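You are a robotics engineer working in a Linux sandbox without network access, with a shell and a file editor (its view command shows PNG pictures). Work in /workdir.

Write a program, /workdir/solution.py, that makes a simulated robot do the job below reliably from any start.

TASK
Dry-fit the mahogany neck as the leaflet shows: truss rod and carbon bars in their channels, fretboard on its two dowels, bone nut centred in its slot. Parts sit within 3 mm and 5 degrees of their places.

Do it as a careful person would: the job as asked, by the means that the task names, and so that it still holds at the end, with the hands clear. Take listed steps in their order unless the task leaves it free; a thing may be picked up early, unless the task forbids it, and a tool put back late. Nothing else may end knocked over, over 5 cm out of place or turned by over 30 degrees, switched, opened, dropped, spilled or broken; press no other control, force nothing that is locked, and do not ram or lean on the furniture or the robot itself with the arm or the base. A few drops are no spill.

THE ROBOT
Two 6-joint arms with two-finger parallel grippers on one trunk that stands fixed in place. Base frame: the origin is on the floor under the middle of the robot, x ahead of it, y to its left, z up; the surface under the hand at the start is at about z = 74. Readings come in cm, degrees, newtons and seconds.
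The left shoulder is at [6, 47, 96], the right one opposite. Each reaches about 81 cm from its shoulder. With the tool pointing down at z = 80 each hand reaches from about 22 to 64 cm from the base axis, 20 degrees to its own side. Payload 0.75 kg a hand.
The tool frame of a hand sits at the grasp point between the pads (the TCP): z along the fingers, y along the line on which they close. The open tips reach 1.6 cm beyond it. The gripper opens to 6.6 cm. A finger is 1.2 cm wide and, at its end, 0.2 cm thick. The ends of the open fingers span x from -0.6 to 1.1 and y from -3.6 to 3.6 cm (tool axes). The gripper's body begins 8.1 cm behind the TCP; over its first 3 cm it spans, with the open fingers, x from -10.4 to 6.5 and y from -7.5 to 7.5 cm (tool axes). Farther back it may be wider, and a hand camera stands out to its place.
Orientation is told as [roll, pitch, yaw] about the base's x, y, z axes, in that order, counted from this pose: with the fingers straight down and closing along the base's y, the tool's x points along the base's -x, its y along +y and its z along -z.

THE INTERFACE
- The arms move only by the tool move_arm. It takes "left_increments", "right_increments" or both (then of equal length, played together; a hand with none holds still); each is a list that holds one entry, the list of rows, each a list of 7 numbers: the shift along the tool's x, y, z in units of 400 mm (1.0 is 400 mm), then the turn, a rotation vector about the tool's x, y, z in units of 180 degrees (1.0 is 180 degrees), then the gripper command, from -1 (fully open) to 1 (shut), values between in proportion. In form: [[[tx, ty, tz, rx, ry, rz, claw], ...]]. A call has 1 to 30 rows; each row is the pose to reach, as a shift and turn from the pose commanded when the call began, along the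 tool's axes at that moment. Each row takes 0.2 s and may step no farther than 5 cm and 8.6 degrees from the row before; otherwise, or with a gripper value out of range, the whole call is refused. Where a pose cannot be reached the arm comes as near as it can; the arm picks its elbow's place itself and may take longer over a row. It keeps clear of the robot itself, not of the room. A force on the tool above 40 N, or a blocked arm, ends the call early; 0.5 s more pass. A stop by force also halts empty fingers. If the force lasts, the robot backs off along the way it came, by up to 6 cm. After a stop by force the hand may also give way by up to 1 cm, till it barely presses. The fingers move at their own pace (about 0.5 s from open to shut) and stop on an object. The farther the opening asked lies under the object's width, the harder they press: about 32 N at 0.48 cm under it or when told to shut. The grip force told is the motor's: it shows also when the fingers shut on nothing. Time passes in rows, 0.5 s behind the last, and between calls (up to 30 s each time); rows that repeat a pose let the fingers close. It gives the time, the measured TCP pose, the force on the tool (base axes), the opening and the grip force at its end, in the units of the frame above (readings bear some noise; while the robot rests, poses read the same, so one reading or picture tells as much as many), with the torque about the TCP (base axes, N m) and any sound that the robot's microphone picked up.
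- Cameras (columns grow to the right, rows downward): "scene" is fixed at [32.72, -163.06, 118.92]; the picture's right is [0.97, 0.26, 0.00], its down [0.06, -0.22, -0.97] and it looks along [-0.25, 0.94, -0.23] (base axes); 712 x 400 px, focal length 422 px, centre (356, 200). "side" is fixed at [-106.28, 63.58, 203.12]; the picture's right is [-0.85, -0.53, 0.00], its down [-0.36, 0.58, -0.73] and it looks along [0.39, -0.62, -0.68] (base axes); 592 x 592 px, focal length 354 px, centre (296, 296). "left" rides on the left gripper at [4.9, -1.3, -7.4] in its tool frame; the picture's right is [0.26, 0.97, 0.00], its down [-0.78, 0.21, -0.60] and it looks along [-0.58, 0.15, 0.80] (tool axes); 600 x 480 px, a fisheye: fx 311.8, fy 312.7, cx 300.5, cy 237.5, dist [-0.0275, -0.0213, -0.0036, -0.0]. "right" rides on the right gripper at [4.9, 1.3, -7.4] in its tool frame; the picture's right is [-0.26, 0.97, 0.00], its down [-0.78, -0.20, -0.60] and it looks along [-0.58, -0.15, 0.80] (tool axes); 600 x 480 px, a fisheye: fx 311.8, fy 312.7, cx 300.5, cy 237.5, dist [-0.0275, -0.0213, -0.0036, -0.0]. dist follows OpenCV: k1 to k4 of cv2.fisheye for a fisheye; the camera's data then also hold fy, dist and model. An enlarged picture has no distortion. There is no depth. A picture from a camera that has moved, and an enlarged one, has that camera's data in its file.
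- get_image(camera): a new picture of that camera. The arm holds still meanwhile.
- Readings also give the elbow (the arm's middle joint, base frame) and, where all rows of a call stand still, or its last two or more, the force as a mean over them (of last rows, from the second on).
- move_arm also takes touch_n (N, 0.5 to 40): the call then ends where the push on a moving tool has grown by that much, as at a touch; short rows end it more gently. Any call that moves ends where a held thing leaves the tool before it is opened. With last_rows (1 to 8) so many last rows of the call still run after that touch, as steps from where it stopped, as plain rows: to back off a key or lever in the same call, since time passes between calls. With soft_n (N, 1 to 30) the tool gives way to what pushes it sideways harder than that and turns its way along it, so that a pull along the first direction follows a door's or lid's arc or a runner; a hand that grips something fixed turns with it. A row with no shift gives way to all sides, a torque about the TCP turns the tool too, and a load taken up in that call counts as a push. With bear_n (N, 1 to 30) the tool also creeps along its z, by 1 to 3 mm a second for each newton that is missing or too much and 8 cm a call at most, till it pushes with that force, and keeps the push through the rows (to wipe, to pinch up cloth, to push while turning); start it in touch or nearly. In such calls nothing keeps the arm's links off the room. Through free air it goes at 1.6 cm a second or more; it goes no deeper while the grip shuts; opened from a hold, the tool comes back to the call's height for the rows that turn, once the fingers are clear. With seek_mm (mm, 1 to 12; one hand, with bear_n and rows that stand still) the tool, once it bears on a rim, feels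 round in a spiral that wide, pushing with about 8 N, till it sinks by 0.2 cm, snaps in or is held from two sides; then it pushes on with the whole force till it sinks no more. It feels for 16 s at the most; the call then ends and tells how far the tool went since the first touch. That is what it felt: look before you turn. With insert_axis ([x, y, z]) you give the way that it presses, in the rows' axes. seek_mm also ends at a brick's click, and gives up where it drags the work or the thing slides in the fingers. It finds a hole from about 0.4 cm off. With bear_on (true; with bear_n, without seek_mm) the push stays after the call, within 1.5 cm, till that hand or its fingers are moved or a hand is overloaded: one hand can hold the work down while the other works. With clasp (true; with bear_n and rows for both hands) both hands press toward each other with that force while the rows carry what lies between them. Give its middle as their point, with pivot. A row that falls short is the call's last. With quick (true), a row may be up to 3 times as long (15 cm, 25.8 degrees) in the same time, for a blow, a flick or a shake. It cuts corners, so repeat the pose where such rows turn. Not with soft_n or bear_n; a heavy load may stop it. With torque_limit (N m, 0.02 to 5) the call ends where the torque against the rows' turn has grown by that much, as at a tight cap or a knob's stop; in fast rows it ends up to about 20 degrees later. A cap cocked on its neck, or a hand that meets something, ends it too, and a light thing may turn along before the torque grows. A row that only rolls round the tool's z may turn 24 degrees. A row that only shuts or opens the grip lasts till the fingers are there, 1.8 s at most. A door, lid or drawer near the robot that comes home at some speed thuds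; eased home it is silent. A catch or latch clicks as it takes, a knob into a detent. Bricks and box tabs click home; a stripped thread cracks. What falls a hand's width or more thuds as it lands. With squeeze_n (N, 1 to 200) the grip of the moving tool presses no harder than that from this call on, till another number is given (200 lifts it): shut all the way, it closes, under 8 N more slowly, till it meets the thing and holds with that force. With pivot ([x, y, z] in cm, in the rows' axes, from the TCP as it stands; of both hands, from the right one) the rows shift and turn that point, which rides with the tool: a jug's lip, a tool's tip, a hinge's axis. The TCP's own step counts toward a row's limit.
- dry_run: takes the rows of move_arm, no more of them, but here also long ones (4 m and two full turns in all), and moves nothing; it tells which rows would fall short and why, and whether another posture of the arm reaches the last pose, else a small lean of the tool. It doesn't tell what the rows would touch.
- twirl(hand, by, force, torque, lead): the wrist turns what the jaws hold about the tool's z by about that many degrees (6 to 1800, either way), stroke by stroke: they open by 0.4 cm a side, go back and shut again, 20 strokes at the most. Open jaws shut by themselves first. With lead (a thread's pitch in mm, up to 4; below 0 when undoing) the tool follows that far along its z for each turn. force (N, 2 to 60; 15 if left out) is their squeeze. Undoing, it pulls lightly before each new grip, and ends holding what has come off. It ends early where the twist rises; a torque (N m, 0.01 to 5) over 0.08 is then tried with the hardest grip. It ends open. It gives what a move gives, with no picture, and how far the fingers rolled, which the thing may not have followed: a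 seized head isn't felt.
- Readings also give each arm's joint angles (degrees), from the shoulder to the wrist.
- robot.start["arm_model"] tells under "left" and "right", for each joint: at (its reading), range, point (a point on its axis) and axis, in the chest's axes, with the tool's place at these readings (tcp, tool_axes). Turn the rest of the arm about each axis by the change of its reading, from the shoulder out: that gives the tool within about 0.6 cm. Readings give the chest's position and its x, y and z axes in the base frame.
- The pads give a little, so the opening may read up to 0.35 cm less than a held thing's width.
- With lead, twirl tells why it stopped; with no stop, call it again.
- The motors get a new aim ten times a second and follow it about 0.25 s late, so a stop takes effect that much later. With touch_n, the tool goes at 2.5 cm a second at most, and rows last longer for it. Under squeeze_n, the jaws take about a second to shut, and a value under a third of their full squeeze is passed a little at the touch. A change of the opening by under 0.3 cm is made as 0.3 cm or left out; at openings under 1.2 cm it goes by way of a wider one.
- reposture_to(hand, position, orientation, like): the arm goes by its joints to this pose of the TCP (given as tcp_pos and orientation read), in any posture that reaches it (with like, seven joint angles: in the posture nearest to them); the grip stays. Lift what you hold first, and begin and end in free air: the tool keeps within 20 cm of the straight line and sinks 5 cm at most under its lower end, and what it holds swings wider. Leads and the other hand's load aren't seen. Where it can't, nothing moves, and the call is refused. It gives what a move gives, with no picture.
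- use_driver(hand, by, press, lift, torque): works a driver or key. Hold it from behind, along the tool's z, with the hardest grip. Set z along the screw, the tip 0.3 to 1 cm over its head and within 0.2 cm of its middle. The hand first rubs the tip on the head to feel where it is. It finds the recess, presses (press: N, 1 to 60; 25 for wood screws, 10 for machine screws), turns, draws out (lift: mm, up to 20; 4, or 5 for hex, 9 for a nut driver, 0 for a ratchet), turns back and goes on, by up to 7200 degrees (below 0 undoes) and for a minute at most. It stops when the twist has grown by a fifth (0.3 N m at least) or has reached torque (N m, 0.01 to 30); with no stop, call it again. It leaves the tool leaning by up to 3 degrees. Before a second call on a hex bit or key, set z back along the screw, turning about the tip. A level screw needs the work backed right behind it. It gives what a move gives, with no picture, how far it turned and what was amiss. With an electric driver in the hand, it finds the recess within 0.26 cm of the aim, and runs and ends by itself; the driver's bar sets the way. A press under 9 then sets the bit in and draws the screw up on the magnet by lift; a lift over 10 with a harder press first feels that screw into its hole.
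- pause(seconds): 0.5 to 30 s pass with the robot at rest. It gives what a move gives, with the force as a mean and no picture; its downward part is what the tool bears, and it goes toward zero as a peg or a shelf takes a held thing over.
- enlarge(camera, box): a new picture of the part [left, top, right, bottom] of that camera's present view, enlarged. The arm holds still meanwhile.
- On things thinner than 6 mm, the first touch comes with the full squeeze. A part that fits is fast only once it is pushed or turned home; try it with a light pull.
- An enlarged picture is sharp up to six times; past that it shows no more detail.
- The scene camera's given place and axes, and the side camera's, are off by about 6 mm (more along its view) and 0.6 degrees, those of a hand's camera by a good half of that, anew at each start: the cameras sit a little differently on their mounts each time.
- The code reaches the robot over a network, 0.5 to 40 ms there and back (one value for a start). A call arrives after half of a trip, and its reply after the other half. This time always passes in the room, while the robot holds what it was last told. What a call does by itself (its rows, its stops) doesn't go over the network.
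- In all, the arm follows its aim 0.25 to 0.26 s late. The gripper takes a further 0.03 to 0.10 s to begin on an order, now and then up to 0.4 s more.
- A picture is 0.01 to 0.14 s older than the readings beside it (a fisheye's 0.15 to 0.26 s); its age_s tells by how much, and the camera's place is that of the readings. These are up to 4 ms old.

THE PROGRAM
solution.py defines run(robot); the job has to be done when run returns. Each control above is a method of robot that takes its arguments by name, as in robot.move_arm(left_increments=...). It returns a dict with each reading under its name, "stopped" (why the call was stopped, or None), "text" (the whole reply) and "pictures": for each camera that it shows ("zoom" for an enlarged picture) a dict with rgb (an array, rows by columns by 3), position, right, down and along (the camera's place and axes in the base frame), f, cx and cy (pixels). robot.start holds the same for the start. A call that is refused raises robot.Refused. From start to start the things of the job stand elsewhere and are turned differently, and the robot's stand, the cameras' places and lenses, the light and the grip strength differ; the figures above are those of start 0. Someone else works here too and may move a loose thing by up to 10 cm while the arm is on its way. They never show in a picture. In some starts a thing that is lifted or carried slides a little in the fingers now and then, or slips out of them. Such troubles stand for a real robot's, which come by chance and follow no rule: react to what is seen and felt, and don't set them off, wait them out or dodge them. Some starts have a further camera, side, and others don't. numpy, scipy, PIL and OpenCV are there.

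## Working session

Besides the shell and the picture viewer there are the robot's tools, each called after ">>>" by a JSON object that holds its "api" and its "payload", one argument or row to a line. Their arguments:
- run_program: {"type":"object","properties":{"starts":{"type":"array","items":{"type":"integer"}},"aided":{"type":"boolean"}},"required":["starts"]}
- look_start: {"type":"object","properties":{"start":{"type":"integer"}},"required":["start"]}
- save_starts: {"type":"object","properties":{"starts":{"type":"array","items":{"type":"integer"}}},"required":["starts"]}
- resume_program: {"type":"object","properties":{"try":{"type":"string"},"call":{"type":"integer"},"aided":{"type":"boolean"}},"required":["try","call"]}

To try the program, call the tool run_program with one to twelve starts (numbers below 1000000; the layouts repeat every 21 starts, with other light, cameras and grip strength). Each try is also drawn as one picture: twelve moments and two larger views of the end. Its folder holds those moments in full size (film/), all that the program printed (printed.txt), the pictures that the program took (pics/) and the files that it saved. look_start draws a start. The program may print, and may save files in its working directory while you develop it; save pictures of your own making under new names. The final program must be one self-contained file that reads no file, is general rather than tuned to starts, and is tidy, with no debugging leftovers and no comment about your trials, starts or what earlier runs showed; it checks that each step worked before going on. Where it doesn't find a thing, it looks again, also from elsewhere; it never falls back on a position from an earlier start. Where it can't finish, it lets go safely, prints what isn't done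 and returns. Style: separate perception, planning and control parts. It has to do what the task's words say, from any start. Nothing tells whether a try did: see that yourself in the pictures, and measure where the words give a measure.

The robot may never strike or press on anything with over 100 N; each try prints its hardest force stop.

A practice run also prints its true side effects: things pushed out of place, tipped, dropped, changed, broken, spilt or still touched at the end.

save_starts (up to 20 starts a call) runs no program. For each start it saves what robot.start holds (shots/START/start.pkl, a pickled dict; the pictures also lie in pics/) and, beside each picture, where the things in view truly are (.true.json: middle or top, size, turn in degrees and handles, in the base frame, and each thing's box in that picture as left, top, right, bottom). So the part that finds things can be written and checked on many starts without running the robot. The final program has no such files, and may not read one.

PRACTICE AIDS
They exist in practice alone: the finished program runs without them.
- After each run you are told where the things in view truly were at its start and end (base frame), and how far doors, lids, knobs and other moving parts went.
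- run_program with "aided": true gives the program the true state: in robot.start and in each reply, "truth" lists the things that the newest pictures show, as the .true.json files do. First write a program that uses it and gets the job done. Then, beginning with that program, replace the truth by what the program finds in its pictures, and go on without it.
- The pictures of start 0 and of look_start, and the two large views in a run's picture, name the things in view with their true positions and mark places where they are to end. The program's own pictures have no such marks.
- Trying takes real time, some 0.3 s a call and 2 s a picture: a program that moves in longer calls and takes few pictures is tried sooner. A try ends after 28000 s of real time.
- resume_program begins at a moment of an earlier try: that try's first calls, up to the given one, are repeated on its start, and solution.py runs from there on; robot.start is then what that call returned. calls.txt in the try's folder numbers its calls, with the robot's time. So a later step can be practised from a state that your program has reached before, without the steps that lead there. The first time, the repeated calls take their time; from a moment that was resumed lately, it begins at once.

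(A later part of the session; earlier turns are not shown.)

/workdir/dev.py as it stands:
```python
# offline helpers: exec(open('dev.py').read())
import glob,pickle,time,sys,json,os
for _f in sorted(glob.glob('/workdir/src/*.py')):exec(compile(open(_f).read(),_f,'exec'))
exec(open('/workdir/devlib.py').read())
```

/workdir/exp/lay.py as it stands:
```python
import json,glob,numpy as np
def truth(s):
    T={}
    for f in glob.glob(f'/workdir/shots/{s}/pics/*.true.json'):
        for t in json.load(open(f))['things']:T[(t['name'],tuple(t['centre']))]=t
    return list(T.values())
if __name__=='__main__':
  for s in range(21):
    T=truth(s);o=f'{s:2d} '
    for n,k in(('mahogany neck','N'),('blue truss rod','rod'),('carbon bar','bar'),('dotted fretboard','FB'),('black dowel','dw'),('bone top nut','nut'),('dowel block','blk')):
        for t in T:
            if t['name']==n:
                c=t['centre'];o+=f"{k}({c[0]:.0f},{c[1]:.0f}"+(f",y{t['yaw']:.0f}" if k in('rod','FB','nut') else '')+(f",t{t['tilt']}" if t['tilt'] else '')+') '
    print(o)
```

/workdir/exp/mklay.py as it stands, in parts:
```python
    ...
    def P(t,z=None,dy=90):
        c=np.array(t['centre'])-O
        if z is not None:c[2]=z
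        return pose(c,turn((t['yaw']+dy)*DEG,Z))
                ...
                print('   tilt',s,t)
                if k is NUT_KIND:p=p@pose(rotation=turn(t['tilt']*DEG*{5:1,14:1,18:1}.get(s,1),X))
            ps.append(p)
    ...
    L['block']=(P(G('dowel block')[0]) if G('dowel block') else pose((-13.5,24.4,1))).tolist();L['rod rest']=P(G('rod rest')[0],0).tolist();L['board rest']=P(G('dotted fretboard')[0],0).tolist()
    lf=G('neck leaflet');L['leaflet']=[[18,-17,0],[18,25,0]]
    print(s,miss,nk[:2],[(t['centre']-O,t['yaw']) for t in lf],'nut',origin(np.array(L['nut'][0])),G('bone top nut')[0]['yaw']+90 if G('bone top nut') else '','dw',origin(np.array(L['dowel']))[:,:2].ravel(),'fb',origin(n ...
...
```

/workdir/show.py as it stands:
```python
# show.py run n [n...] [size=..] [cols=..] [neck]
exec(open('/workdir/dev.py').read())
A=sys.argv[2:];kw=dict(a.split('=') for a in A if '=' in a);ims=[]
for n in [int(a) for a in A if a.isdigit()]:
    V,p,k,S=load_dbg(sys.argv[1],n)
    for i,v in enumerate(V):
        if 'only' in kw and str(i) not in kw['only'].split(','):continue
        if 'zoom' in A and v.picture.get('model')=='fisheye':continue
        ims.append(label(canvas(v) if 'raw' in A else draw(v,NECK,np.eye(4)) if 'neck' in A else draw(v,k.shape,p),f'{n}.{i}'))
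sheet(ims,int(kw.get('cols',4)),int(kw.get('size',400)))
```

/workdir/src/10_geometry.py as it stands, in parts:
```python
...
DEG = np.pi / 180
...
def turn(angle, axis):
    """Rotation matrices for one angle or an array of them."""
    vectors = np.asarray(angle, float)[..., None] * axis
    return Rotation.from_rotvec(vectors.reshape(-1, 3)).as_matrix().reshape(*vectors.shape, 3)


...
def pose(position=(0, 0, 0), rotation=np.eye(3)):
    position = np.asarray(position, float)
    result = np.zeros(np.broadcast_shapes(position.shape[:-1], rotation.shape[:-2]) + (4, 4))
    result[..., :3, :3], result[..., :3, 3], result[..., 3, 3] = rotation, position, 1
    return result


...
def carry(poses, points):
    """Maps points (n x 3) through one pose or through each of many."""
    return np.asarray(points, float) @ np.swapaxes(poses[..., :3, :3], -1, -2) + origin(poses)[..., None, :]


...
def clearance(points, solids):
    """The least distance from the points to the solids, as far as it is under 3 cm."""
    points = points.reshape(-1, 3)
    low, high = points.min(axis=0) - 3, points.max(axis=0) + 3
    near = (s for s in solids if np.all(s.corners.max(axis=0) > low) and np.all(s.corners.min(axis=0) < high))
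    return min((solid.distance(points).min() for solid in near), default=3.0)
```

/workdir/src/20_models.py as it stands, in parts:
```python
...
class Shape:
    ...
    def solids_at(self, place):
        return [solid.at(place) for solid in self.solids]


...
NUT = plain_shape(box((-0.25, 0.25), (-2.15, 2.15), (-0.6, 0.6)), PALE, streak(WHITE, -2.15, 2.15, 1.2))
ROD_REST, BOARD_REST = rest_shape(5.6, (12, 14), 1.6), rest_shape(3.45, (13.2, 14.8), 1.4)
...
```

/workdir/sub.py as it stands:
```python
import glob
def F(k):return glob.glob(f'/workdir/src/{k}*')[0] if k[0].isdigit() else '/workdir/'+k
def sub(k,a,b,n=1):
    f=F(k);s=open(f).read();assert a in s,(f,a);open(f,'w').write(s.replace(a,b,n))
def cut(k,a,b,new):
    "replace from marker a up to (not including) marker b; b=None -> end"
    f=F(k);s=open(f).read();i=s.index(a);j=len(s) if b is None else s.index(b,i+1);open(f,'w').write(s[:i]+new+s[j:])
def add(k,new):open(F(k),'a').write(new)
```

```bash
cd /workdir; python3 - <<'EOF'
from sub import *
sub('exp/mklay.py',"p=p@pose(rotation=turn(t['tilt']*DEG*{5:1,14:1,18:1}.get(s,1),X))","p=max((p@pose(rotation=turn(t['tilt']*DEG*g,X)) for g in(1,-1)),key=lambda q:clearance(carry(q,NUT.wires),ROD_REST.solids_at(P(G('rod rest')[0],0))+BOARD_REST.solids_at(P(G('dotted fretboard')[0],0))))")
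sub('exp/mklay.py',"L['leaflet']=[[18,-17,0],[18,25,0]]","lu=max(19,L['fretboard'][0][0][3]+6);L['leaflet']=[[lu,-17,0],[lu,25,0]]")
EOF
python3 exp/mklay.py >/dev/null; time python3 mock.py 0 exp/e20.py 2>&1 | cut -c1-200 | head -60
```

```text
[  1    0s] plan truss rod right cost 0.32 tip [ 0.    0.   -0.02] z [ 0.  0. -1.] y [1. 0. 0.] w 0.60 q [ 26.  29. 108.   0.  43. 115.] [ 24.  45.  75.   0.  60. 114.] to (0.00 -10.50 2.65) y-0.0 p0.
[  2    0s]   look right n3 sup 1.00/500 x 1.00/50 d [0. 0. 0. 0. 0. 0.] [0.7] eye [-10.  -9.  14.]
[  3    0s]   look left n3 sup 1.00/500 x 1.00/50 d [0. 0. 0. 0. 0. 0.] [1.41] eye [-2. 13. 25.]
[  4    0s]   look left n3 sup 1.00/500 x 1.00/50 d [0. 0. 0. 0. 0. 0.] [0.38] eye [-37.   5.  19.]
[  5    0s] measure truss rod sup 1.00/300 x 1.00/20 (-11.00 -13.50 1.85) y1.0 p0.0 r-0.0 d [0. 0. 0. 0. 0. 0.]
      land 0/0 0/0      land 0/-0
[  6    1s] gripped 0.50 30N
[  7    1s]   look right n2 sup 1.00/500 x 1.00/50 d [0. 0. 0. 0. 0. 0.] [0.43] eye [ 1. -6. 15.]
[  8    1s]   look left n3 sup 1.00/500 x 1.00/50 d [0. 0. 0. 0. 0. 0.] [0.21] eye [-12.  20.  17.]
[  9    1s]   look left n3 sup 1.00/500 x 1.00/50 d [0. 0. 0. 0. 0. 0.] [0.21] eye [-1. 22. 21.]
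[ 10    1s] measure truss rod sup 1.00/300 x 1.00/20 (-0.02 -10.66 5.78) y-0.0 p-2.5 r0.0 d [-0.02 -0.    0.    0.    0.   -0.  ]
      land 0/-20 0/-1
[ 11    1s]   look right n2 sup 1.00/500 x 1.00/50 d [0. 0. 0. 0. 0. 0.] [0.17] eye [ 1. -6. 14.]
[ 12    1s]   look left n3 sup 1.00/500 x 1.00/50 d [0. 0. 0. 0. 0. 0.] [0.18] eye [-1. 22. 20.]
[ 13    1s]   look left n3 sup 1.00/500 x 1.00/50 d [0. 0. 0. 0. 0. 0.] [0.2] eye [-23.  16.  16.]
[ 14    1s] measure truss rod sup 1.00/300 x 1.00/20 (-0.00 -10.66 4.79) y-0.0 p-2.5 r-0.0 d [-0. -0.  0. -0.  0.  0.]
      land 0/-16 0/-0[ 14    1s] TRIAL 0 0 0 hover readings [[0.0, -0.2, 0.15], [-0.0, -0.16, 1.89]] tip [  0.02 -10.66   4.61]
[ 14    1s] sunk readings [[0.0, -0.2, -0.55], [-0.0, -0.16, 1.19]] tip [  0.02 -10.66   3.91]

[ 15    1s]   look right n2 sup 1.00/500 x 1.00/50 d [0. 0. 0. 0. 0. 0.] [0.16] eye [ 1. -6. 13.]
[ 16    1s]   look left n3 sup 1.00/500 x 1.00/50 d [0. 0. 0. 0. 0. 0.] [0.18] eye [-20.  15.  20.]
[ 17    1s]   look left n3 sup 1.00/500 x 1.00/50 d [0. 0. 0. 0. 0. 0.] [0.17] eye [-1. 22. 19.]
[ 18    1s] measure truss rod sup 1.00/300 x 1.00/20 (-0.00 -10.66 3.94) y-0.0 p-2.5 r-0.0 d [ 0.  0. -0.  0. -0. -0.]
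[ 18    1s] RESULT readings [[0.0, -0.2, -0.55], [-0.0, -0.16, 1.19]] tip [  0.02 -10.66   3.91]
      land 0/-20 0/-1
[ 19    2s]   look right n2 sup 1.00/500 x 1.00/50 d [0. 0. 0. 0. 0. 0.] [0.16] eye [ 1. -6. 14.]
[ 20    2s]   look left n3 sup 1.00/500 x 1.00/50 d [0. 0. 0. 0. 0. 0.] [0.17] eye [-1. 22. 20.]
[ 21    2s]   look left n3 sup 1.00/500 x 1.00/50 d [0. 0. 0. 0. 0. 0.] [0.17] eye [-23.  16.  16.]
[ 22    2s] measure truss rod sup 1.00/300 x 1.00/20 (-0.00 -10.66 4.79) y-0.0 p-2.5 r-0.0 d [-0. -0.  0. -0. -0.  0.]
      land 25/-16 0/-0[ 22    2s] TRIAL 1 0.25 -1 hover readings [[0.25, -0.2, 0.15], [0.25, -0.16, 1.89]] tip [  0.27 -10.66   4.61]
[ 22    2s] down readings [[0.25, -0.2, -0.25], [0.25, -0.16, 1.49]] tip [  0.27 -10.66   4.21]
[ 22    2s] swept readings [[-0.75, -0.2, -0.55], [-0.75, -0.16, 1.19]] tip [ -0.73 -10.66   3.91]
[ 22    2s] sunk readings [[-0.05, -0.2, -0.7], [-0.05, -0.16, 1.04]] tip [ -0.03 -10.66   3.76]

[ 23    2s]   look right n2 sup 1.00/500 x 1.00/50 d [0. 0. 0. 0. 0. 0.] [0.16] eye [ 1. -6. 13.]
[ 24    2s]   look left n3 sup 1.00/500 x 1.00/50 d [0. 0. 0. 0. 0. 0.] [0.17] eye [-20.  15.  20.]
[ 25    2s]   look left n3 sup 1.00/500 x 1.00/50 d [0. 0. 0. 0. 0. 0.] [0.17] eye [-1. 22. 19.]
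[ 26    2s] measure truss rod sup 1.00/300 x 1.00/20 (-0.05 -10.66 3.79) y-0.0 p-2.5 r-0.0 d [-0. -0. -0. -0.  0. -0.]
[ 26    2s] RESULT readings [[-0.05, -0.2, -0.7], [-0.05, -0.16, 1.04]] tip [ -0.03 -10.66   3.76]
      land 0/-20 0/-1
[ 27    2s]   look right n2 sup 1.00/500 x 1.00/50 d [0. 0. 0. 0. 0. 0.] [0.16] eye [ 1. -6. 14.]
[ 28    2s]   look left n3 sup 1.00/500 x 1.00/50 d [0. 0. 0. 0. 0. 0.] [0.17] eye [-1. 22. 20.]
[ 29    2s]   look left n3 sup 1.00/500 x 1.00/50 d [0. 0. 0. 0. 0. 0.] [0.16] eye [-23.  16.  16.]
[ 30    2s] measure truss rod sup 1.00/300 x 1.00/20 (-0.00 -10.66 4.79) y-0.0 p-2.5 r-0.0 d [ 0.  0.  0.  0. -0.  0.]
      land 25/-16 0/-0[ 30    2s] TRIAL 2 -0.25 1 hover readings [[-0.25, -0.2, 0.15], [-0.25, -0.16, 1.89]] tip [ -0.22 -10.66   4.61]
[ 30    2s] down readings [[-0.25, -0.2, -0.25], [-0.25, -0.16, 1.49]] tip [ -0.22 -10.66   4.21]
[ 30    2s] swept readings [[0.75, -0.2, -0.55], [0.75, -0.16, 1.19]] tip [  0.78 -10.66   3.91]
[ 30    2s] sunk readings [[0.05, -0.2, -0.7], [0.05, -0.16, 1.04]] tip [  0.08 -10.66   3.76]

[ 31    2s]   look right n2 sup 1.00/500 x 1.00/50 d [0. 0. 0. 0. 0. 0.] [0.16] eye [ 1. -6. 13.]
[ 32    3s]   look left n3 sup 1.00/500 x 1.00/50 d [0. 0. 0. 0. 0. 0.] [0.17] eye [-20.  15.  20.]
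[ 33    3s]   look left n3 sup 1.00/500 x 1.00/50 d [0. 0. 0. 0. 0. 0.] [0.17] eye [-1. 22. 19.]
[ 34    3s] measure truss rod sup 1.00/300 x 1.00/20 (0.05 -10.66 3.79) y0.0 p-2.5 r0.0 d [ 0.  0.  0. -0. -0. -0.]
[ 34    3s] RESULT readings [[0.05, -0.2, -0.7], [0.05, -0.16, 1.04]] tip [  0.08 -10.66   3.76]
      land 0/-20 0/-1
[ 35    3s]   look right n2 sup 1.00/500 x 1.00/50 d [0. 0. 0. 0. 0. 0.] [0.16] eye [ 1. -6. 14.]
[ 36    3s]   look left n3 sup 1.00/500 x 1.00/50 d [0. 0. 0. 0. 0. 0.] [0.17] eye [-1. 22. 20.]
[ 37    3s]   look left n3 sup 1.00/500 x 1.00/50 d [0. 0. 0. 0. 0. 0.] [0.16] eye [-23.  16.  16.]
[ 38    3s] measure truss rod sup 1.00/300 x 1.00/20 (-0.00 -10.66 4.79) y-0.0 p-2.5 r-0.0 d [-0. -0.  0. -0.  0.  0.]
      land 0/-16 0/-0[ 38    3s] TRIAL 3 0 0 hover readings [[0.0, -0.2, 0.15], [-0.0, -0.16, 1.89]] tip [  0.02 -10.66   4.61]
real	0m6.914s
user	0m6.866s
sys	0m0.131s
```

>>> {"api": "run_program", "payload": {
  "starts": [0,5,21,34]
}}

```text
start 0: the program ran to its end; ended at 565 s after 442 calls; force stops 0; side effects: nk truss is still touched; picture: runs/020_start0/film.png
truly, at the start (base frame, cm): blue truss rod middle [42.0, -28.9, 75.8], turned -89.0 degrees; carbon bar middle [33.6, -29.0, 75.7], turned -89.0 degrees; carbon bar middle [37.8, -28.9, 75.7], turned -89.0 degrees; dotted fretboard middle [63.4, -23.4, 75.7], turned -89.0 degrees; black dowel middle [33.5, -0.2, 74.9], turned -146.0 degrees; black dowel middle [32.4, 2.4, 74.9], turned 121.0 degrees; bone top nut middle [46.0, 16.7, 74.6], turned 89.0 degrees; dowel block middle [39.5, 9.0, 75.0], turned -90.0 degrees; rod rest middle [37.8, -28.9, 74.8], turned -89.0 degrees; mahogany neck middle [53.0, -15.4, 76.0], turned -90.0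 degrees; gold speed knob middle [43.5, -57.3, 76.5], turned 90.0 degrees; gold speed knob middle [37.7, -57.3, 76.5], turned 90.0 degrees; thumbwheel post middle [49.3, -57.5, 76.5], turned 90.0 degrees; tailpiece stud middle [54.5, -57.5, 76.3], turned 90.0 degrees; cream switch tip middle [43.5, -62.5, 77.0], turned 90.0 degrees; gold speed knob middle [37.7, -62.5, 76.5], turned 90.0 degrees
truly, at the end (base frame, cm): blue truss rod middle [52.9, -26.0, 79.3], turned -90.0 degrees; carbon bar middle [33.6, -29.0, 75.7], turned -89.0 degrees; carbon bar middle [37.8, -28.9, 75.7], turned -89.0 degrees; dotted fretboard middle [63.4, -23.4, 75.7], turned -89.0 degrees; bone top nut middle [46.0, 16.7, 74.6], turned 89.0 degrees; mahogany neck middle [53.0, -15.5, 76.0], turned -90.0 degrees; fretboard rest middle [63.4, -23.4, 74.7], turned -89.0 degrees; rod rest middle [37.7, -28.9, 74.8], turned -89.0 degrees; dowel block middle [39.5, 9.0, 75.0], turned -90.0 degrees; brown pickup box lid flap middle [49.5, 31.2, 74.1], turned to 0.0 degrees (shut 90.0, open 0.0); tailpiece stud middle [54.5, -57.5, 76.3], turned 90.0 degrees; neck leaflet middle [83.2, -14.3, 87.3], turned -79.0 degrees; thumbwheel post middle [49.3, -57.5, 76.5], turned 90.0 degrees; gold speed knob middle [43.5, -57.3, 76.5], turned 90.0 degrees; gold speed knob middle [37.7, -57.3, 76.5], turned 90.0 degrees; tailpiece stud middle [54.5, -62.5, 76.3], turned 90.0 degrees
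truly, parts that move: brown pickup box right lid wing turns from 90 (shut) to 0 (open) degrees: 0 at the start, 0 to 0 on the way, 0 at the end; brown pickup box right back ear turns from 90 (shut) to 0 (open) degrees: 0 at the start, 0 to 0 on the way, 0 at the end; brown pickup box lid turns from 90 (shut) to 0 (open) degrees: 0 at the start, 0 to 0 on the way, 0 at the end; brown pickup box right side turns from 90 (shut) to 0 (open) degrees: 0 at the start, 0 to 0 on the way, 0 at the end; brown pickup box lid flap turns from 90 (shut) to 0 (open) degrees: 0 at the start, 0 to 0 on the way, 0 at the end; brown pickup box back wall turns from 90 (shut) to 0 (open) degrees: -0 at the start, -0 to -0 on the way, -0 at the end; brown pickup box left lid wing turns from 90 (shut) to 0 (open) degrees: 0 at the start, 0 to 0 on the way, 0 at the end

start 5: the program ran to its end; ended at 647 s after 453 calls; force stops 0; side effects: nk truss is still touched; picture: runs/020_start5/film.png
truly, at the start (base frame, cm): blue truss rod middle [49.9, -21.6, 75.8], turned -93.0 degrees; carbon bar middle [41.5, -21.2, 75.7], turned -93.0 degrees; carbon bar middle [45.7, -21.4, 75.7], turned -93.0 degrees; dotted fretboard middle [69.5, -21.9, 75.7], turned -90.0 degrees; black dowel middle [37.0, 18.0, 74.9], turned 50.0 degrees; black dowel middle [52.6, 5.7, 74.9], turned 41.0 degrees; bone top nut middle [47.7, -10.7, 75.5], turned -96.0 degrees; dowel block middle [44.5, 9.0, 75.0], turned -90.0 degrees; rod rest middle [45.7, -21.4, 74.8], turned -93.0 degrees; mahogany neck middle [58.0, -15.4, 76.0], turned -90.0 degrees; brown pickup box lid flap middle [54.5, 31.2, 74.1], turned to 0.0 degrees (shut 90.0, open 0.0)
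truly, at the end (base frame, cm): blue truss rod middle [58.0, -26.0, 79.6], turned -90.0 degrees; carbon bar middle [41.4, -21.2, 75.7], turned -93.0 degrees; carbon bar middle [45.6, -21.4, 75.7], turned -93.0 degrees; dotted fretboard middle [69.5, -21.9, 75.7], turned -90.0 degrees; black dowel middle [52.6, 5.7, 74.9], turned 41.0 degrees; bone top nut middle [47.6, -10.8, 75.4], turned -95.0 degrees; mahogany neck middle [58.0, -15.5, 76.0], turned -90.0 degrees; fretboard rest middle [69.5, -21.9, 74.7], turned -90.0 degrees; rod rest middle [45.5, -21.4, 74.8], turned -93.0 degrees; dowel block middle [44.5, 9.0, 75.0], turned -90.0 degrees; neck leaflet middle [86.4, -16.6, 87.3], turned -95.0 degrees; tailpiece stud middle [59.5, -57.5, 76.3], turned 90.0 degrees; thumbwheel post middle [54.3, -57.5, 76.5], turned 90.0 degrees; gold speed knob middle [48.5, -57.3, 76.5], turned 90.0 degrees; gold speed knob middle [42.7, -57.3, 76.5], turned 90.0 degrees; tailpiece stud middle [59.5, -62.5, 76.3], turned 90.0 degrees
truly, parts that move: brown pickup box lid flap turns from 90 (shut) to 0 (open) degrees: 0 at the start, 0 to 0 on the way, 0 at the end; brown pickup box right lid wing turns from 90 (shut) to 0 (open) degrees: 0 at the start, 0 to 0 on the way, 0 at the end; brown pickup box right back ear turns from 90 (shut) to 0 (open) degrees: 0 at the start, 0 to 0 on the way, 0 at the end; brown pickup box right side turns from 90 (shut) to 0 (open) degrees: 0 at the start, 0 to 0 on the way, 0 at the end; brown pickup box lid turns from 90 (shut) to 0 (open) degrees: 0 at the start, 0 to 0 on the way, 0 at the end; brown pickup box back wall turns from 90 (shut) to 0 (open) degrees: -0 at the start, -0 to -0 on the way, -0 at the end; brown pickup box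 left lid wing turns from 90 (shut) to 0 (open) degrees: 0 at the start, 0 to 0 on the way, 0 at the end; brown pickup box left back ear turns from 90 (shut) to 0 (open) degrees: 0 at the start, 0 to 0 on the way, 0 at the end

start 21: the program ran to its end; ended at 667 s after 455 calls; force stops 0; side effects: nk bar is still touched; picture: runs/020_start21/film.png
truly, at the start (base frame, cm): blue truss rod middle [42.1, -28.8, 75.8], turned -89.0 degrees; carbon bar middle [33.7, -29.0, 75.7], turned -89.0 degrees; carbon bar middle [37.9, -28.9, 75.7], turned -89.0 degrees; dotted fretboard middle [63.4, -23.4, 75.7], turned -89.0 degrees; black dowel middle [33.5, -0.2, 74.9], turned -146.0 degrees; black dowel middle [32.4, 2.4, 74.9], turned 121.0 degrees; bone top nut middle [46.0, 16.7, 74.6], turned 89.0 degrees; dowel block middle [39.5, 9.0, 75.0], turned -90.0 degrees; rod rest middle [37.9, -28.9, 74.8], turned -89.0 degrees; mahogany neck middle [53.0, -15.4, 76.0], turned -90.0 degrees; gold speed knob middle [37.7, -57.3, 76.5], turned 90.0 degrees; gold speed knob middle [43.5, -57.3, 76.5], turned 90.0 degrees; brown pickup box lid flap middle [49.5, 31.2, 74.1], turned to 0.0 degrees (shut 90.0, open 0.0); gold speed knob middle [37.7, -62.5, 76.5], turned 90.0 degrees; cream switch tip middle [43.5, -62.5, 77.0], turned 90.0 degrees; fretboard rest middle [63.4, -23.4, 74.7], turned -89.0 degrees
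truly, at the end (base frame, cm): blue truss rod middle [42.1, -28.8, 75.8], turned -89.0 degrees; carbon bar middle [54.1, -22.4, 79.4], turned -91.0 degrees; carbon bar middle [37.9, -28.9, 75.7], turned -89.0 degrees; dotted fretboard middle [63.4, -23.4, 75.7], turned -89.0 degrees; black dowel middle [33.5, -0.2, 74.9], turned -146.0 degrees; mahogany neck middle [53.0, -15.4, 76.0], turned -90.0 degrees; fretboard rest middle [63.4, -23.4, 74.7], turned -89.0 degrees; rod rest middle [37.9, -28.9, 74.8], turned -89.0 degrees; dowel block middle [39.5, 9.0, 75.0], turned -90.0 degrees; neck leaflet middle [83.2, -14.2, 87.3], turned -79.0 degrees; tailpiece stud middle [54.5, -57.5, 76.3], turned 90.0 degrees; thumbwheel post middle [49.3, -57.5, 76.5], turned 90.0 degrees; gold speed knob middle [43.5, -57.3, 76.5], turned 90.0 degrees; gold speed knob middle [37.7, -57.3, 76.5], turned 90.0 degrees; brown pickup box lid flap middle [49.5, 31.2, 74.1], turned to 0.0 degrees (shut 90.0, open 0.0); tailpiece stud middle [54.5, -62.5, 76.3], turned 90.0 degrees
truly, parts that move: brown pickup box lid flap turns from 90 (shut) to 0 (open) degrees: 0 at the start, 0 to 0 on the way, 0 at the end; brown pickup box right lid wing turns from 90 (shut) to 0 (open) degrees: 0 at the start, 0 to 0 on the way, 0 at the end; brown pickup box right back ear turns from 90 (shut) to 0 (open) degrees: 0 at the start, 0 to 0 on the way, 0 at the end; brown pickup box lid turns from 90 (shut) to 0 (open) degrees: 0 at the start, 0 to 0 on the way, 0 at the end; brown pickup box right side turns from 90 (shut) to 0 (open) degrees: 0 at the start, 0 to 0 on the way, 0 at the end; brown pickup box back wall turns from 90 (shut) to 0 (open) degrees: -0 at the start, -0 to -0 on the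 way, -0 at the end; brown pickup box left lid wing turns from 90 (shut) to 0 (open) degrees: 0 at the start, 0 to 0 on the way, 0 at the end; brown pickup box left back ear turns from 90 (shut) to 0 (open) degrees: 0 at the start, 0 to 0 on the way, 0 at the end

start 34: the program ran to its end; ended at 262 s after 195 calls; force stops 0; side effects: nk bar is still touched; picture: runs/020_start34/film.png
truly, at the start (base frame, cm): blue truss rod middle [33.5, -13.0, 75.8], turned -90.0 degrees; carbon bar middle [25.1, -13.0, 75.7], turned -90.0 degrees; carbon bar middle [29.3, -13.0, 75.7], turned -90.0 degrees; dotted fretboard middle [54.7, -10.6, 75.7], turned -90.0 degrees; black dowel middle [34.4, 10.6, 74.9], turned -83.0 degrees; black dowel middle [36.1, -6.3, 74.9], turned 132.0 degrees; dowel block middle [29.5, 19.0, 75.0], turned -90.0 degrees; rod rest middle [29.3, -13.0, 74.8], turned -90.0 degrees; mahogany neck middle [43.0, -5.4, 76.0], turned -90.0 degrees; fretboard rest middle [54.7, -10.6, 74.7], turned -90.0 degrees; gold speed knob middle [33.5, -47.3, 76.5], turned 90.0 degrees; thumbwheel post middle [39.3, -47.5, 76.5], turned 90.0 degrees; tailpiece stud middle [44.5, -47.5, 76.3], turned 90.0 degrees; gold speed knob middle [27.7, -47.3, 76.5], turned 90.0 degrees; cream switch tip middle [33.5, -52.5, 77.0], turned 90.0 degrees; neck leaflet middle [71.8, -1.3, 87.3], turned -85.0 degrees
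truly, at the end (base frame, cm): blue truss rod middle [33.5, -13.0, 75.8], turned -90.0 degrees; carbon bar middle [44.2, -14.1, 77.7], turned -91.0 degrees; carbon bar middle [29.3, -13.0, 75.7], turned -90.0 degrees; dotted fretboard middle [54.7, -10.6, 75.7], turned -90.0 degrees; black dowel middle [36.1, -6.3, 74.9], turned 132.0 degrees; bone top nut middle [50.1, -4.8, 74.6], turned 116.0 degrees; mahogany neck middle [43.0, -5.4, 76.0], turned -90.0 degrees; fretboard rest middle [54.7, -10.6, 74.7], turned -90.0 degrees; rod rest middle [29.3, -13.0, 74.8], turned -90.0 degrees; dowel block middle [29.5, 19.0, 75.0], turned -90.0 degrees; neck leaflet middle [71.8, -1.3, 87.3], turned -85.0 degrees; tailpiece stud middle [44.5, -47.5, 76.3], turned 90.0 degrees; thumbwheel post middle [39.3, -47.5, 76.5], turned 90.0 degrees; gold speed knob middle [33.5, -47.3, 76.5], turned 90.0 degrees; gold speed knob middle [27.7, -47.3, 76.5], turned 90.0 degrees; tailpiece stud middle [44.5, -52.5, 76.3], turned 90.0 degrees
truly, parts that move: brown pickup box right lid wing turns from 90 (shut) to 0 (open) degrees: 0 at the start, 0 to 0 on the way, 0 at the end; brown pickup box lid flap turns from 90 (shut) to 0 (open) degrees: 0 at the start, 0 to 0 on the way, 0 at the end; brown pickup box lid turns from 90 (shut) to 0 (open) degrees: 0 at the start, 0 to 0 on the way, 0 at the end; brown pickup box right back ear turns from 90 (shut) to 0 (open) degrees: 0 at the start, 0 to 0 on the way, 0 at the end; brown pickup box back wall turns from 90 (shut) to 0 (open) degrees: -0 at the start, -0 to -0 on the way, -0 at the end; brown pickup box left lid wing turns from 90 (shut) to 0 (open) degrees: 0 at the start, 0 to 0 on the way, 0 at the end
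```

```bash
cd /workdir; cat > log.sh <<'EOF'
#!/bin/bash
# log.sh run start [from-pattern]
sed -n "/${3:-plan}/,\$p" runs/$1_start$2/out.txt | grep -v "  look " | cut -c1-${4:-190}
EOF
chmod +x log.sh; ./log.sh 020 0; ./log.sh 020 34; python3 mock.py 34 exp/e20.py quiet 2>&1 | tail -12 | cut -c1-200
```

```text
[ 44  246s] plan truss rod right cost 0.32 tip [ 0.    0.   -0.02] z [ 0.  0. -1.] y [1. 0. 0.] w 0.60 q [ 25.  29. 108.   2.  43. 115.] [ 23.  44.  76.   2.  60. 113.] to (0.00 -10.50 2.65)
[ 48  264s] measure truss rod sup 0.99/777 x 0.75/4 (-10.95 -13.28 1.84) y1.2 p-0.0 r0.3 d [ 0.01  0.16 -0.03 -0.01  0.41  0.04]
      land 3/10 6/1      land 14/14 11/1 6/2
[ 49  269s] gripped 0.53 32N
[ 53  287s] measure truss rod sup 0.78/403 x 0.77/22 (-0.33 -11.09 5.12) y-0.1 p-2.8 r0.3 d [ 0.11 -0.07  0.11  0.38 -0.8  -0.18]
      land 32/-53 34/-54 22/34
[ 57  305s] measure truss rod sup 0.93/433 x 0.69/26 (-0.03 -10.73 4.58) y0.3 p-1.9 r-0.7 d [-0.18 -0.05 -0.09 -0.11  0.08  0.05]
      land 12/24 16/37 9/25 11/12 5/11 2/9
[ 57  314s] TRIAL 0 0 0 hover readings [[0.02, -0.22, 0.2], [0.01, -0.18, 1.8]] tip [  0.03 -10.52   4.8 ]
[ 57  316s] sunk readings [[0.04, -0.19, -0.52], [0.06, -0.16, 1.01]] tip [  0.07 -10.49   4.04]
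[ 61  346s] measure truss rod sup 0.70/266 x 0.50/12 (-0.00 -9.31 3.66) y-0.2 p-5.4 r-1.0 d [-0.05  1.34 -0.19 -3.2  -0.02 -0.27]
[ 61  346s] RESULT readings [[0.1, 1.05, -1.91], [-0.07, 1.23, 1.85]] tip [  0.07 -10.46   3.97]
      land 9/-30 48/-171 12/25 9/18
[ 65  379s] measure truss rod sup 0.93/426 x 0.69/26 (0.09 -12.03 4.82) y0.4 p1.5 r-2.1 d [ 0.08 -1.34  0.06  3.54 -0.63  0.2 ]
      land 135/-169 15/192 17/126 13/106 10/79 12/71 10/53 4/42 5/44 5/37
[ 65  398s] TRIAL 1 0.25 -1 hover readings [[0.27, -0.18, 0.15], [0.3, -0.15, 1.52]] tip [  0.27 -10.48   4.58]
[ 65  399s] down readings [[0.34, -0.15, -0.21], [0.36, -0.13, 1.13]] tip [  0.32 -10.46   4.2 ]
[ 65  401s] swept readings [[-0.04, -0.36, -1.07], [-0.14, -0.34, 0.25]] tip [ -0.12 -10.66   3.33]
[ 65  403s] sunk readings [[0.0, -0.41, -0.96], [-0.19, -0.38, 0.56]] tip [ -0.12 -10.71   3.55]
[ 69  417s] measure truss rod sup 0.97/373 x 0.83/24 (-0.06 -10.77 3.53) y-0.3 p-1.1 r-2.6 d [ 0.06  0.1   0.12  1.12 -0.17  0.02]
[ 69  417s] RESULT readings [[0.05, -0.29, -0.42], [-0.12, -0.28, 0.32]] tip [ -0.12 -10.68   3.51]
      land 12/-37 61/-41 46/22 41/23 39/20
[ 73  438s] measure truss rod sup 0.93/442 x 0.69/26 (0.14 -10.79 4.52) y0.8 p-2.2 r-0.7 d [-0.03 -0.11 -0.16 -0.05 -0.39  0.11]
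      land 64/20 11/-12 4/13 8/14
[ 73  443s] TRIAL 2 -0.25 1 hover readings [[-0.26, -0.22, 0.09], [-0.33, -0.18, 1.75]] tip [ -0.3  -10.47   4.67]
[ 73  444s] down readings [[-0.23, -0.18, -0.28], [-0.27, -0.15, 1.36]] tip [ -0.26 -10.43   4.28]
[ 73  446s] swept readings [[0.12, -0.03, -1.12], [0.11, 0.02, 0.76]] tip [  0.11 -10.27   3.57]
[ 73  448s] sunk readings [[-0.01, -0.08, -1.37], [0.02, -0.05, 0.35]] tip [  0.   -10.33   3.24]
[ 77  462s] measure truss rod sup 0.97/231 x 0.83/23 (-0.01 -10.43 3.28) y-0.0 p-0.3 r-0.6 d [-0.01  0.11  0.18  2.18 -0.13 -0.05]
[ 77  462s] RESULT readings [[0.0, 0.07, -0.38], [-0.01, 0.07, -0.17]] tip [ -0.01 -10.33   3.22]
      land 6/-34 32/-23 3/-8
[ 81  479s] measure truss rod sup 0.96/369 x 0.87/23 (-0.03 -10.76 4.61) y0.1 p-2.4 r0.0 d [-0.02 -0.1  -0.23  0.03  0.64  0.  ]
      land 10/7 6/11 8/-10 9/-7 5/4
[ 81  485s] TRIAL 3 0 0 hover readings [[-0.02, -0.18, 0.15], [0.05, -0.14, 1.84]] tip [  0.03 -10.43   4.76]
[ 81  487s] sunk readings [[-0.04, -0.15, -0.54], [0.11, -0.11, 1.12]] tip [  0.05 -10.4    4.05]
[ 85  510s] measure truss rod sup 0.80/300 x 0.44/9 (0.02 -10.35 3.85) y-0.0 p-3.6 r-0.2 d [-0.02  0.26 -0.05 -1.2  -0.19 -0.26]
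[ 85  510s] RESULT readings [[0.04, 0.08, -1.04], [0.01, 0.16, 1.45]] tip [  0.06 -10.39   4.04]
      land 7/8 53/-189 14/41
[ 89  548s] measure truss rod sup 0.95/447 x 0.62/26 (0.10 -10.94 4.65) y0.4 p-0.5 r-1.9 d [ 0.05 -0.4   0.01  1.2  -0.49  0.24]
      land 28/-76 6/84 2/80 9/55 6/46 3/38 4/26
[ 89  568s] TRIAL 4 0.15 -1 hover readings [[0.15, -0.21, 0.19], [0.11, -0.18, 1.63]] tip [  0.1  -10.33   4.68]
[ 89  569s] down readings [[0.17, -0.17, -0.16], [0.15, -0.15, 1.23]] tip [  0.13 -10.3    4.3 ]
[ 89  572s] swept readings [[-0.04, -0.34, -0.89], [-0.13, -0.32, 0.46]] tip [ -0.13 -10.47   3.55]
[ 89  574s] sunk readings [[-0.02, -0.39, -0.86], [-0.2, -0.36, 0.7]] tip [ -0.15 -10.51   3.69]
[ 93  588s] measure truss rod sup 0.95/393 x 0.81/26 (-0.09 -10.62 3.62) y-0.3 p-1.0 r-2.2 d [ 0.04  0.23  0.09  1.29 -0.1  -0.07]
[ 93  588s] RESULT readings [[0.05, -0.13, -0.29], [-0.18, -0.13, 0.38]] tip [ -0.14 -10.5    3.68]
      land 9/-43 44/-45 34/19
[ 97  608s] measure truss rod sup 0.92/382 x 0.65/23 (0.10 -10.74 4.50) y0.5 p-2.4 r-0.5 d [-0.07 -0.04 -0.18 -0.18 -0.2   0.  ]
      land 42/17 4/8
[ 97  610s] TRIAL 5 -0.15 1 hover readings [[-0.15, -0.18, 0.15], [-0.11, -0.15, 1.81]] tip [ -0.11 -10.48   4.83]
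[ 97  611s] down readings [[-0.16, -0.16, -0.26], [-0.09, -0.12, 1.41]] tip [ -0.11 -10.45   4.43]
[ 97  614s] swept readings [[0.13, -0.05, -1.14], [0.27, -0.0, 0.82]] tip [  0.23 -10.33   3.71]
[ 97  615s] sunk readings [[-0.09, -0.1, -1.59], [0.06, -0.06, 0.27]] tip [  0.02 -10.39   3.2 ]
[101  628s] measure truss rod sup 0.97/230 x 0.80/20 (-0.00 -10.47 3.22) y-0.0 p-0.2 r-0.3 d [ 0.    0.08  0.26  2.5  -0.1  -0.22]
[101  628s] RESULT readings [[0.0, 0.02, -0.4], [-0.0, 0.02, -0.28]] tip [ -0.01 -10.39   3.19]
      land 15/-25 48/-42 8/10
[105  646s] measure truss rod sup 0.93/348 x 0.85/20 (0.02 -10.71 4.57) y0.5 p-2.3 r-0.1 d [-0.01 -0.02 -0.16  0.03  0.3   0.31]
      land 23/12 2/5
[105  648s] TRIAL 6 0.08 0 hover readings [[0.09, -0.19, 0.12], [0.1, -0.15, 1.84]] tip [  0.11 -10.54   4.74]
[105  650s] sunk readings [[0.12, -0.16, -0.5], [0.13, -0.12, 1.17]] tip [  0.14 -10.52   4.1 ]
[109  662s] measure truss rod sup 0.92/351 x 1.00/20 (0.11 -10.63 3.92) y-0.2 p-1.0 r1.3 d [-0.01 -0.01 -0.03  1.45  1.41 -0.24]
[109  662s] RESULT readings [[0.17, -0.14, 0.01], [0.05, -0.13, 0.68]] tip [  0.13 -10.52   4.11]
      land 13/-19 56/-158 15/-21 10/33
[113  679s] measure truss rod sup 0.96/316 x 0.75/20 (0.02 -10.74 4.50) y0.4 p-1.9 r-0.8 d [ 0.01 -0.03 -0.12  0.06  0.48  0.08]
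      land 22/32 12/23 10/13 2/22
[113  684s] TRIAL 7 -0.08 0 hover readings [[-0.07, -0.21, 0.14], [-0.1, -0.18, 1.67]] tip [ -0.1  -10.52   4.82]
[113  685s] sunk readings [[-0.05, -0.15, -0.55], [-0.06, -0.12, 0.98]] tip [ -0.08 -10.47   4.13]
[117  697s] measure truss rod sup 0.93/272 x 1.00/15 (-0.03 -10.65 3.82) y-0.1 p-2.3 r-0.1 d [ 0.03 -0.03 -0.   -0.07  0.69 -0.17]
[117  697s] RESULT readings [[0.02, -0.18, -0.58], [-0.08, -0.15, 1.0]] tip [ -0.07 -10.47   4.13]
[117  699s] END
[ 44  248s] plan carbon bar right cost 0.47 tip [ 0.    0.   -0.04] z [ 0.  0. -1.] y [-1.  0.  0.] w 0.50 q [ 61.  29. 110.  -2.  43. -27.] [ 41.  44.  77.  -2.  61. -47.] to (1.15 -8.56 2.
[ 48  265s] measure carbon bar sup 0.88/1023 x 1.00/16 (-17.85 -7.60 1.62) y0.1 p0.2 r-0.0 d [ 0.07 -0.01 -0.06  0.23  0.04  0.05]
      land 11/-1 14/3 11/1      land 5/1
[ 49  269s] gripped 0.39 29N
[ 53  287s] measure carbon bar sup 0.90/337 x 1.00/24 (0.81 -9.01 5.28) y-0.1 p-3.0 r1.4 d [ 0.01  0.04  0.24 -0.12  0.48 -0.18]
      land 24/-53 7/-19
[ 57  304s] measure carbon bar sup 0.77/414 x 0.97/32 (1.02 -8.89 4.35) y0.4 p-2.1 r-0.3 d [-0.14 -0.12 -0.17 -0.09 -0.06  0.16]
      land 25/-13 18/31 10/-6 18/-26 16/-17 10/-10
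[ 57  313s] TRIAL 0 0 0 hover readings [[-0.02, -0.27, 0.25], [0.1, -0.24, 1.72]] tip [ 1.34 -8.73  4.47]
[ 57  315s] sunk readings [[-0.08, -0.26, -0.55], [-0.03, -0.23, 0.97]] tip [ 1.25 -8.72  3.7 ]

Traceback (most recent call last):
  File "solution.py", line 1816, in run
    try:_run(robot)
        ~~~~^^^^^^^
  File "solution.py", line 1846, in _run
    F.measure_held(hand,marks);rep('RESULT')
    ~~~~~~~~~~~~~~^^^^^^^^^^^^
  File "solution.py", line 1644, in measure_held
    self.measure(hand, part, marks, part.kind.slack, doubt, point(hand.tool, TIP))
    ~~~~~~~~~~~~^^^^^^^^^^^^^^^^^^^^^^^^^^^^^^^^^^^^^^^^^^^^^^^^^^^^^^^^^^^^^^^^^^
  File "solution.py", line 1579, in measure
    self.go(observer, *tools)
    ~~~~~~~^^^^^^^^^^^^^^^^^^
  File "solution.py", line 1389, in go
    raise Trouble(f"there is no way for the {hand.side} hand")
<run_path>.Trouble: there is no way for the left hand

[ 59  324s] END
  File "/workdir/src/80_job.py", line 47, in measure_held
    self.measure(hand, part, marks, part.kind.slack, doubt, point(hand.tool, TIP))
    ~~~~~~~~~~~~^^^^^^^^^^^^^^^^^^^^^^^^^^^^^^^^^^^^^^^^^^^^^^^^^^^^^^^^^^^^^^^^^^
  File "/workdir/src/70_workshop.py", line 230, in measure
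    self.go(observer, *tools)
    ~~~~~~~^^^^^^^^^^^^^^^^^^
  File "/workdir/src/70_workshop.py", line 40, in go
    raise Trouble(f"there is no way for the {hand.side} hand")
Trouble: there is no way for the left hand

[  1    2s] END
MOCK 34 calls 28 pics 31 t 66 seated [0, 0, 0, 0, 0, 0, 0]
```

```bash
cd /workdir; for s in 5 21; do ./log.sh 020 $s | grep -E "plan|TRIAL|RESULT|measure|gripped|Trouble" | sed 's/readings//; s/truss rod//; s/carbon bar//; s/ tip .*//' | cut -c1-130; done; python3 show.py 020_start0 61 zoom cols=5 size=380
```

```text
[ 44  246s] plan  right cost 0.43
[ 48  263s] measure  sup 0.99/795 x 0.50/4 (-8.12 -6.10 1.92) y-2.7 p-0.0 r0.1 d [-0.01  0.16  0.04 -0.07  0.14 -0.01]
[ 49  266s] gripped 0.55 25N
[ 53  285s] measure  sup 0.74/428 x 0.91/23 (-0.52 -10.96 4.96) y-0.4 p-2.8 r1.6 d [ 0.17 -0.15  0.01  0.33 -0.2  -0.14]
[ 57  306s] measure  sup 0.93/398 x 0.55/22 (-0.06 -10.52 4.53) y0.5 p-2.1 r-1.4 d [-0.17  0.05 -0.12 -0.12  0.06 -0.01]
[ 57  312s] TRIAL 0 0 0 hover  [[0.02, -0.25, 0.13], [0.04, -0.22, 1.73]]
[ 61  345s] measure  sup 0.76/347 x 0.53/17 (-0.03 -9.39 3.90) y-0.2 p-2.8 r-2.0 d [-0.09  1.29 -0.02 -0.55 -0.28 -0.15]
[ 61  345s] RESULT  [[0.04, 1.06, -0.7], [-0.07, 1.11, 1.26]]
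[ 65  386s] measure  sup 0.97/426 x 0.62/24 (0.18 -12.07 4.55) y0.4 p-1.3 r-0.2 d [ 0.13 -1.37 -0.14  0.69  0.28  0.07]
[ 65  405s] TRIAL 1 0.25 -1 hover  [[0.24, -0.14, 0.19], [0.26, -0.11, 1.74]]
[ 69  429s] measure  sup 0.97/362 x 0.80/20 (-0.14 -10.69 3.69) y-0.5 p-1.3 r-0.2 d [ 0.05  0.13  0.27  1.37 -0.32 -0.1 ]
[ 69  429s] RESULT  [[0.05, -0.21, -0.33], [-0.3, -0.19, 0.54]]
[ 73  447s] measure  sup 0.80/397 x 0.55/22 (-0.09 -10.58 4.68) y0.4 p-2.0 r-1.8 d [-0.13  0.03 -0.    0.12 -1.06  0.25]
[ 73  451s] TRIAL 2 -0.25 1 hover  [[-0.24, -0.18, 0.13], [-0.24, -0.15, 1.65]]
[ 77  472s] measure  sup 0.99/194 x 1.00/12 (0.06 -10.52 3.28) y0.1 p-1.6 r-1.2 d [0.06 0.03 0.05 0.86 0.17 0.09]
[ 77  472s] RESULT  [[0.03, -0.05, -0.87], [0.1, -0.03, 0.26]]
[ 81  494s] measure  sup 0.97/366 x 0.76/21 (0.01 -10.78 4.40) y0.2 p-2.3 r-0.3 d [-0.09 -0.14 -0.38 -0.12  0.43 -0.07]
[ 81  499s] TRIAL 3 0 0 hover  [[0.02, -0.21, 0.08], [0.03, -0.17, 1.88]]
[ 85  531s] measure  sup 0.74/343 x 0.62/21 (0.05 -10.55 4.13) y0.2 p-2.4 r-0.9 d [ 0.01  0.09  0.17  0.16 -0.49  0.05]
[ 85  531s] RESULT  [[0.0, -0.09, -0.3], [0.11, -0.05, 1.33]]
[ 89  559s] measure  sup 0.93/429 x 0.65/23 (0.10 -10.80 4.59) y-0.1 p-1.9 r0.0 d [ 0.04 -0.08 -0.13  0.32  0.44 -0.26]
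[ 89  573s] TRIAL 4 0.15 -1 hover  [[0.11, -0.22, 0.08], [0.17, -0.18, 1.7]]
[ 93  599s] measure  sup 0.97/335 x 0.84/19 (-0.14 -10.85 3.78) y-0.5 p-1.6 r-0.0 d [ 0.1   0.13  0.25  1.21 -0.2  -0.04]
[ 93  599s] RESULT  [[0.06, -0.37, -0.39], [-0.31, -0.35, 0.76]]
[ 97  621s] measure  sup 0.80/395 x 0.55/22 (0.02 -10.67 4.67) y0.5 p-2.3 r-0.8 d [-0.09  0.03  0.05  0.03 -0.37  0.2 ]
[ 97  631s] TRIAL 5 -0.15 1 hover  [[-0.15, -0.22, 0.08], [-0.21, -0.18, 1.79]]
[101  652s] measure  sup 0.99/194 x 1.00/12 (0.06 -10.53 3.28) y0.1 p-1.6 r-0.7 d [ 0.02 -0.02  0.03  0.93  0.14  0.1 ]
[101  652s] RESULT  [[0.03, -0.05, -0.85], [0.09, -0.04, 0.23]]
[105  673s] measure  sup 0.95/367 x 0.62/21 (0.05 -10.66 4.55) y0.2 p-2.7 r-0.7 d [-0.04 -0.04 -0.35 -0.26 -0.08 -0.01]
[105  682s] TRIAL 6 0.08 0 hover  [[0.1, -0.27, 0.06], [0.04, -0.23, 1.94]]
[109  707s] measure  sup 0.88/320 x 0.63/19 (0.00 -10.69 3.96) y-0.0 p-2.3 r-1.0 d [ 0.03  0.04  0.2   0.48 -0.38  0.03]
[109  707s] RESULT  [[0.01, -0.23, -0.46], [0.01, -0.2, 1.15]]
[113  732s] measure  sup 0.94/417 x 0.65/23 (0.12 -10.90 4.50) y-0.1 p-2.1 r0.3 d [ 0.03 -0.14 -0.22  0.1   0.58 -0.24]
[113  749s] TRIAL 7 -0.08 0 hover  [[-0.04, -0.22, 0.1], [-0.1, -0.18, 1.9]]
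[117  767s] measure  sup 0.95/322 x 0.63/19 (-0.02 -10.66 4.04) y-0.0 p-2.4 r0.5 d [-0.04 -0.07  0.01  0.12  0.38  0.01]
[117  767s] RESULT  [[-0.01, -0.2, -0.39], [-0.03, -0.16, 1.25]]
[ 44  247s] plan  right cost 0.53
[ 48  262s] measure  sup 0.99/994 x 1.00/8 (-19.44 -13.63 1.81) y1.1 p0.0 r0.0 d [-0.04  0.01  0.15 -0.06 -0.02  0.11]
[ 49  267s] gripped 0.40 28N
[ 53  286s] measure  sup 0.93/425 x 0.64/33 (0.84 -9.15 4.91) y-0.2 p-3.4 r2.0 d [ 0.15 -0.07  0.15 -0.32  0.73 -0.49]
[ 57  327s] measure  sup 0.78/341 x 0.79/14 (1.22 -9.15 3.79) y0.2 p-2.1 r-1.9 d [ 0.06 -0.33 -0.57 -0.46 -0.24 -0.06]
[ 57  342s] TRIAL 0 0 0 hover  [[0.02, -0.3, 0.1], [-0.01, -0.27, 1.58]]
[ 61  367s] measure  sup 0.80/327 x 0.65/17 (1.10 -8.54 3.64) y-0.1 p-1.5 r-0.5 d [-0.07  0.26  0.02  0.83  1.32 -0.15]
[ 61  367s] RESULT  [[-0.01, 0.02, -0.23], [-0.09, 0.03, 0.72]]
[ 65  391s] measure  sup 0.76/412 x 0.78/32 (1.30 -9.05 4.28) y0.1 p-1.9 r-1.5 d [ 0.14 -0.31 -0.14  0.23 -0.64 -0.07]
[ 65  408s] TRIAL 1 0.25 -1 hover  [[0.23, -0.33, 0.16], [0.3, -0.29, 1.68]]
[ 69  431s] measure  sup 0.81/402 x 0.88/24 (0.54 -8.31 3.38) y0.7 p-0.4 r-0.9 d [-0.11  0.58  0.29  2.42  0.12  0.72]
[ 69  431s] RESULT  [[-0.83, 0.26, -0.14], [-0.39, 0.26, 0.09]]
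[ 73  465s] measure  sup 0.76/469 x 0.61/36 (0.94 -9.03 4.40) y-0.2 p-1.6 r-0.4 d [-0.1  -0.2   0.08  0.44  0.32  0.31]
[ 73  476s] TRIAL 2 -0.25 1 hover  [[-0.23, -0.28, 0.2], [-0.25, -0.26, 1.49]]
[ 77  495s] measure  sup 0.97/238 x 1.00/15 (1.24 -8.71 3.02) y-0.1 p-0.9 r-0.4 d [ 0.02 -0.05  0.03  1.35 -0.08 -0.3 ]
[ 77  495s] RESULT  [[0.13, -0.15, -0.66], [0.06, -0.15, -0.11]]
[ 81  530s] measure  sup 0.71/482 x 0.56/36 (1.03 -8.72 4.43) y0.3 p-2.0 r-0.6 d [-0.13  0.15  0.03  0.09  0.26  0.16]
[ 81  549s] TRIAL 3 0 0 hover  [[-0.02, -0.29, 0.08], [-0.11, -0.26, 1.53]]
[ 85  567s] measure  sup 0.77/388 x 0.77/22 (1.27 -8.82 3.36) y-0.3 p-0.8 r-0.5 d [ 0.14 -0.05 -0.3   1.41  0.31 -0.15]
[ 85  567s] RESULT  [[0.2, -0.26, -0.28], [0.04, -0.26, 0.21]]
[ 89  597s] measure  sup 0.64/471 x 0.71/28 (1.08 -8.60 4.84) y0.4 p-1.6 r-0.0 d [-0.14  0.17  0.33  0.63  0.36  0.14]
[ 89  615s] TRIAL 4 0.15 -1 hover  [[0.13, -0.28, 0.09], [0.18, -0.25, 1.44]]
[ 93  633s] measure  sup 0.98/210 x 1.00/8 (1.15 -8.95 3.14) y-0.3 p-1.5 r-0.3 d [ 0.18  0.11 -0.05  1.1  -0.01 -0.19]
[ 93  633s] RESULT  [[0.1, -0.4, -0.71], [-0.1, -0.39, 0.2]]
[ 97  649s] measure  sup 0.88/388 x 0.79/28 (1.23 -9.04 4.68) y0.7 p-2.4 r-0.7 d [-0.04 -0.19  0.03  0.11 -0.6   0.45]
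[ 97  658s] TRIAL 5 -0.15 1 hover  [[-0.12, -0.28, 0.16], [-0.11, -0.26, 1.6]]
[101  674s] measure  sup 0.95/195 x 0.88/8 (1.22 -8.48 3.10) y-0.2 p-1.3 r-0.9 d [-0.04  0.15  0.03  1.21 -0.03 -0.47]
[101  674s] RESULT  [[0.14, 0.07, -0.71], [0.01, 0.08, 0.11]]
[105  695s] measure  sup 0.83/415 x 0.62/32 (1.25 -9.06 4.35) y0.4 p-2.1 r-1.2 d [ 0.07 -0.31 -0.12  0.07 -0.43  0.29]
[105  701s] TRIAL 6 0.08 0 hover  [[0.1, -0.25, 0.17], [0.06, -0.22, 1.76]]
[109  715s] measure  sup 0.81/372 x 0.62/13 (1.21 -8.45 3.80) y0.0 p-2.3 r-1.5 d [-0.04  0.29  0.15  0.18 -0.3   0.05]
[109  715s] RESULT  [[0.06, 0.09, -0.3], [0.08, 0.12, 1.11]]
[113  747s] measure  sup 0.74/356 x 0.47/32 (1.24 -10.72 3.79) y0.6 p-1.1 r-0.2 d [ 0.07 -1.84 -0.56  0.94 -0.06  0.77]
[113  764s] TRIAL 7 -0.08 0 hover  [[-0.08, -0.34, 0.13], [-0.16, -0.31, 1.56]]
[117  781s] measure  sup 0.83/424 x 0.81/16 (1.08 -7.33 3.67) y-0.9 p-1.7 r-0.2 d [-0.02  1.44  0.04  0.36  0.13 -0.75]
[117  781s] RESULT  [[0.21, 1.21, -0.27], [-0.34, 1.23, 0.8]]
```

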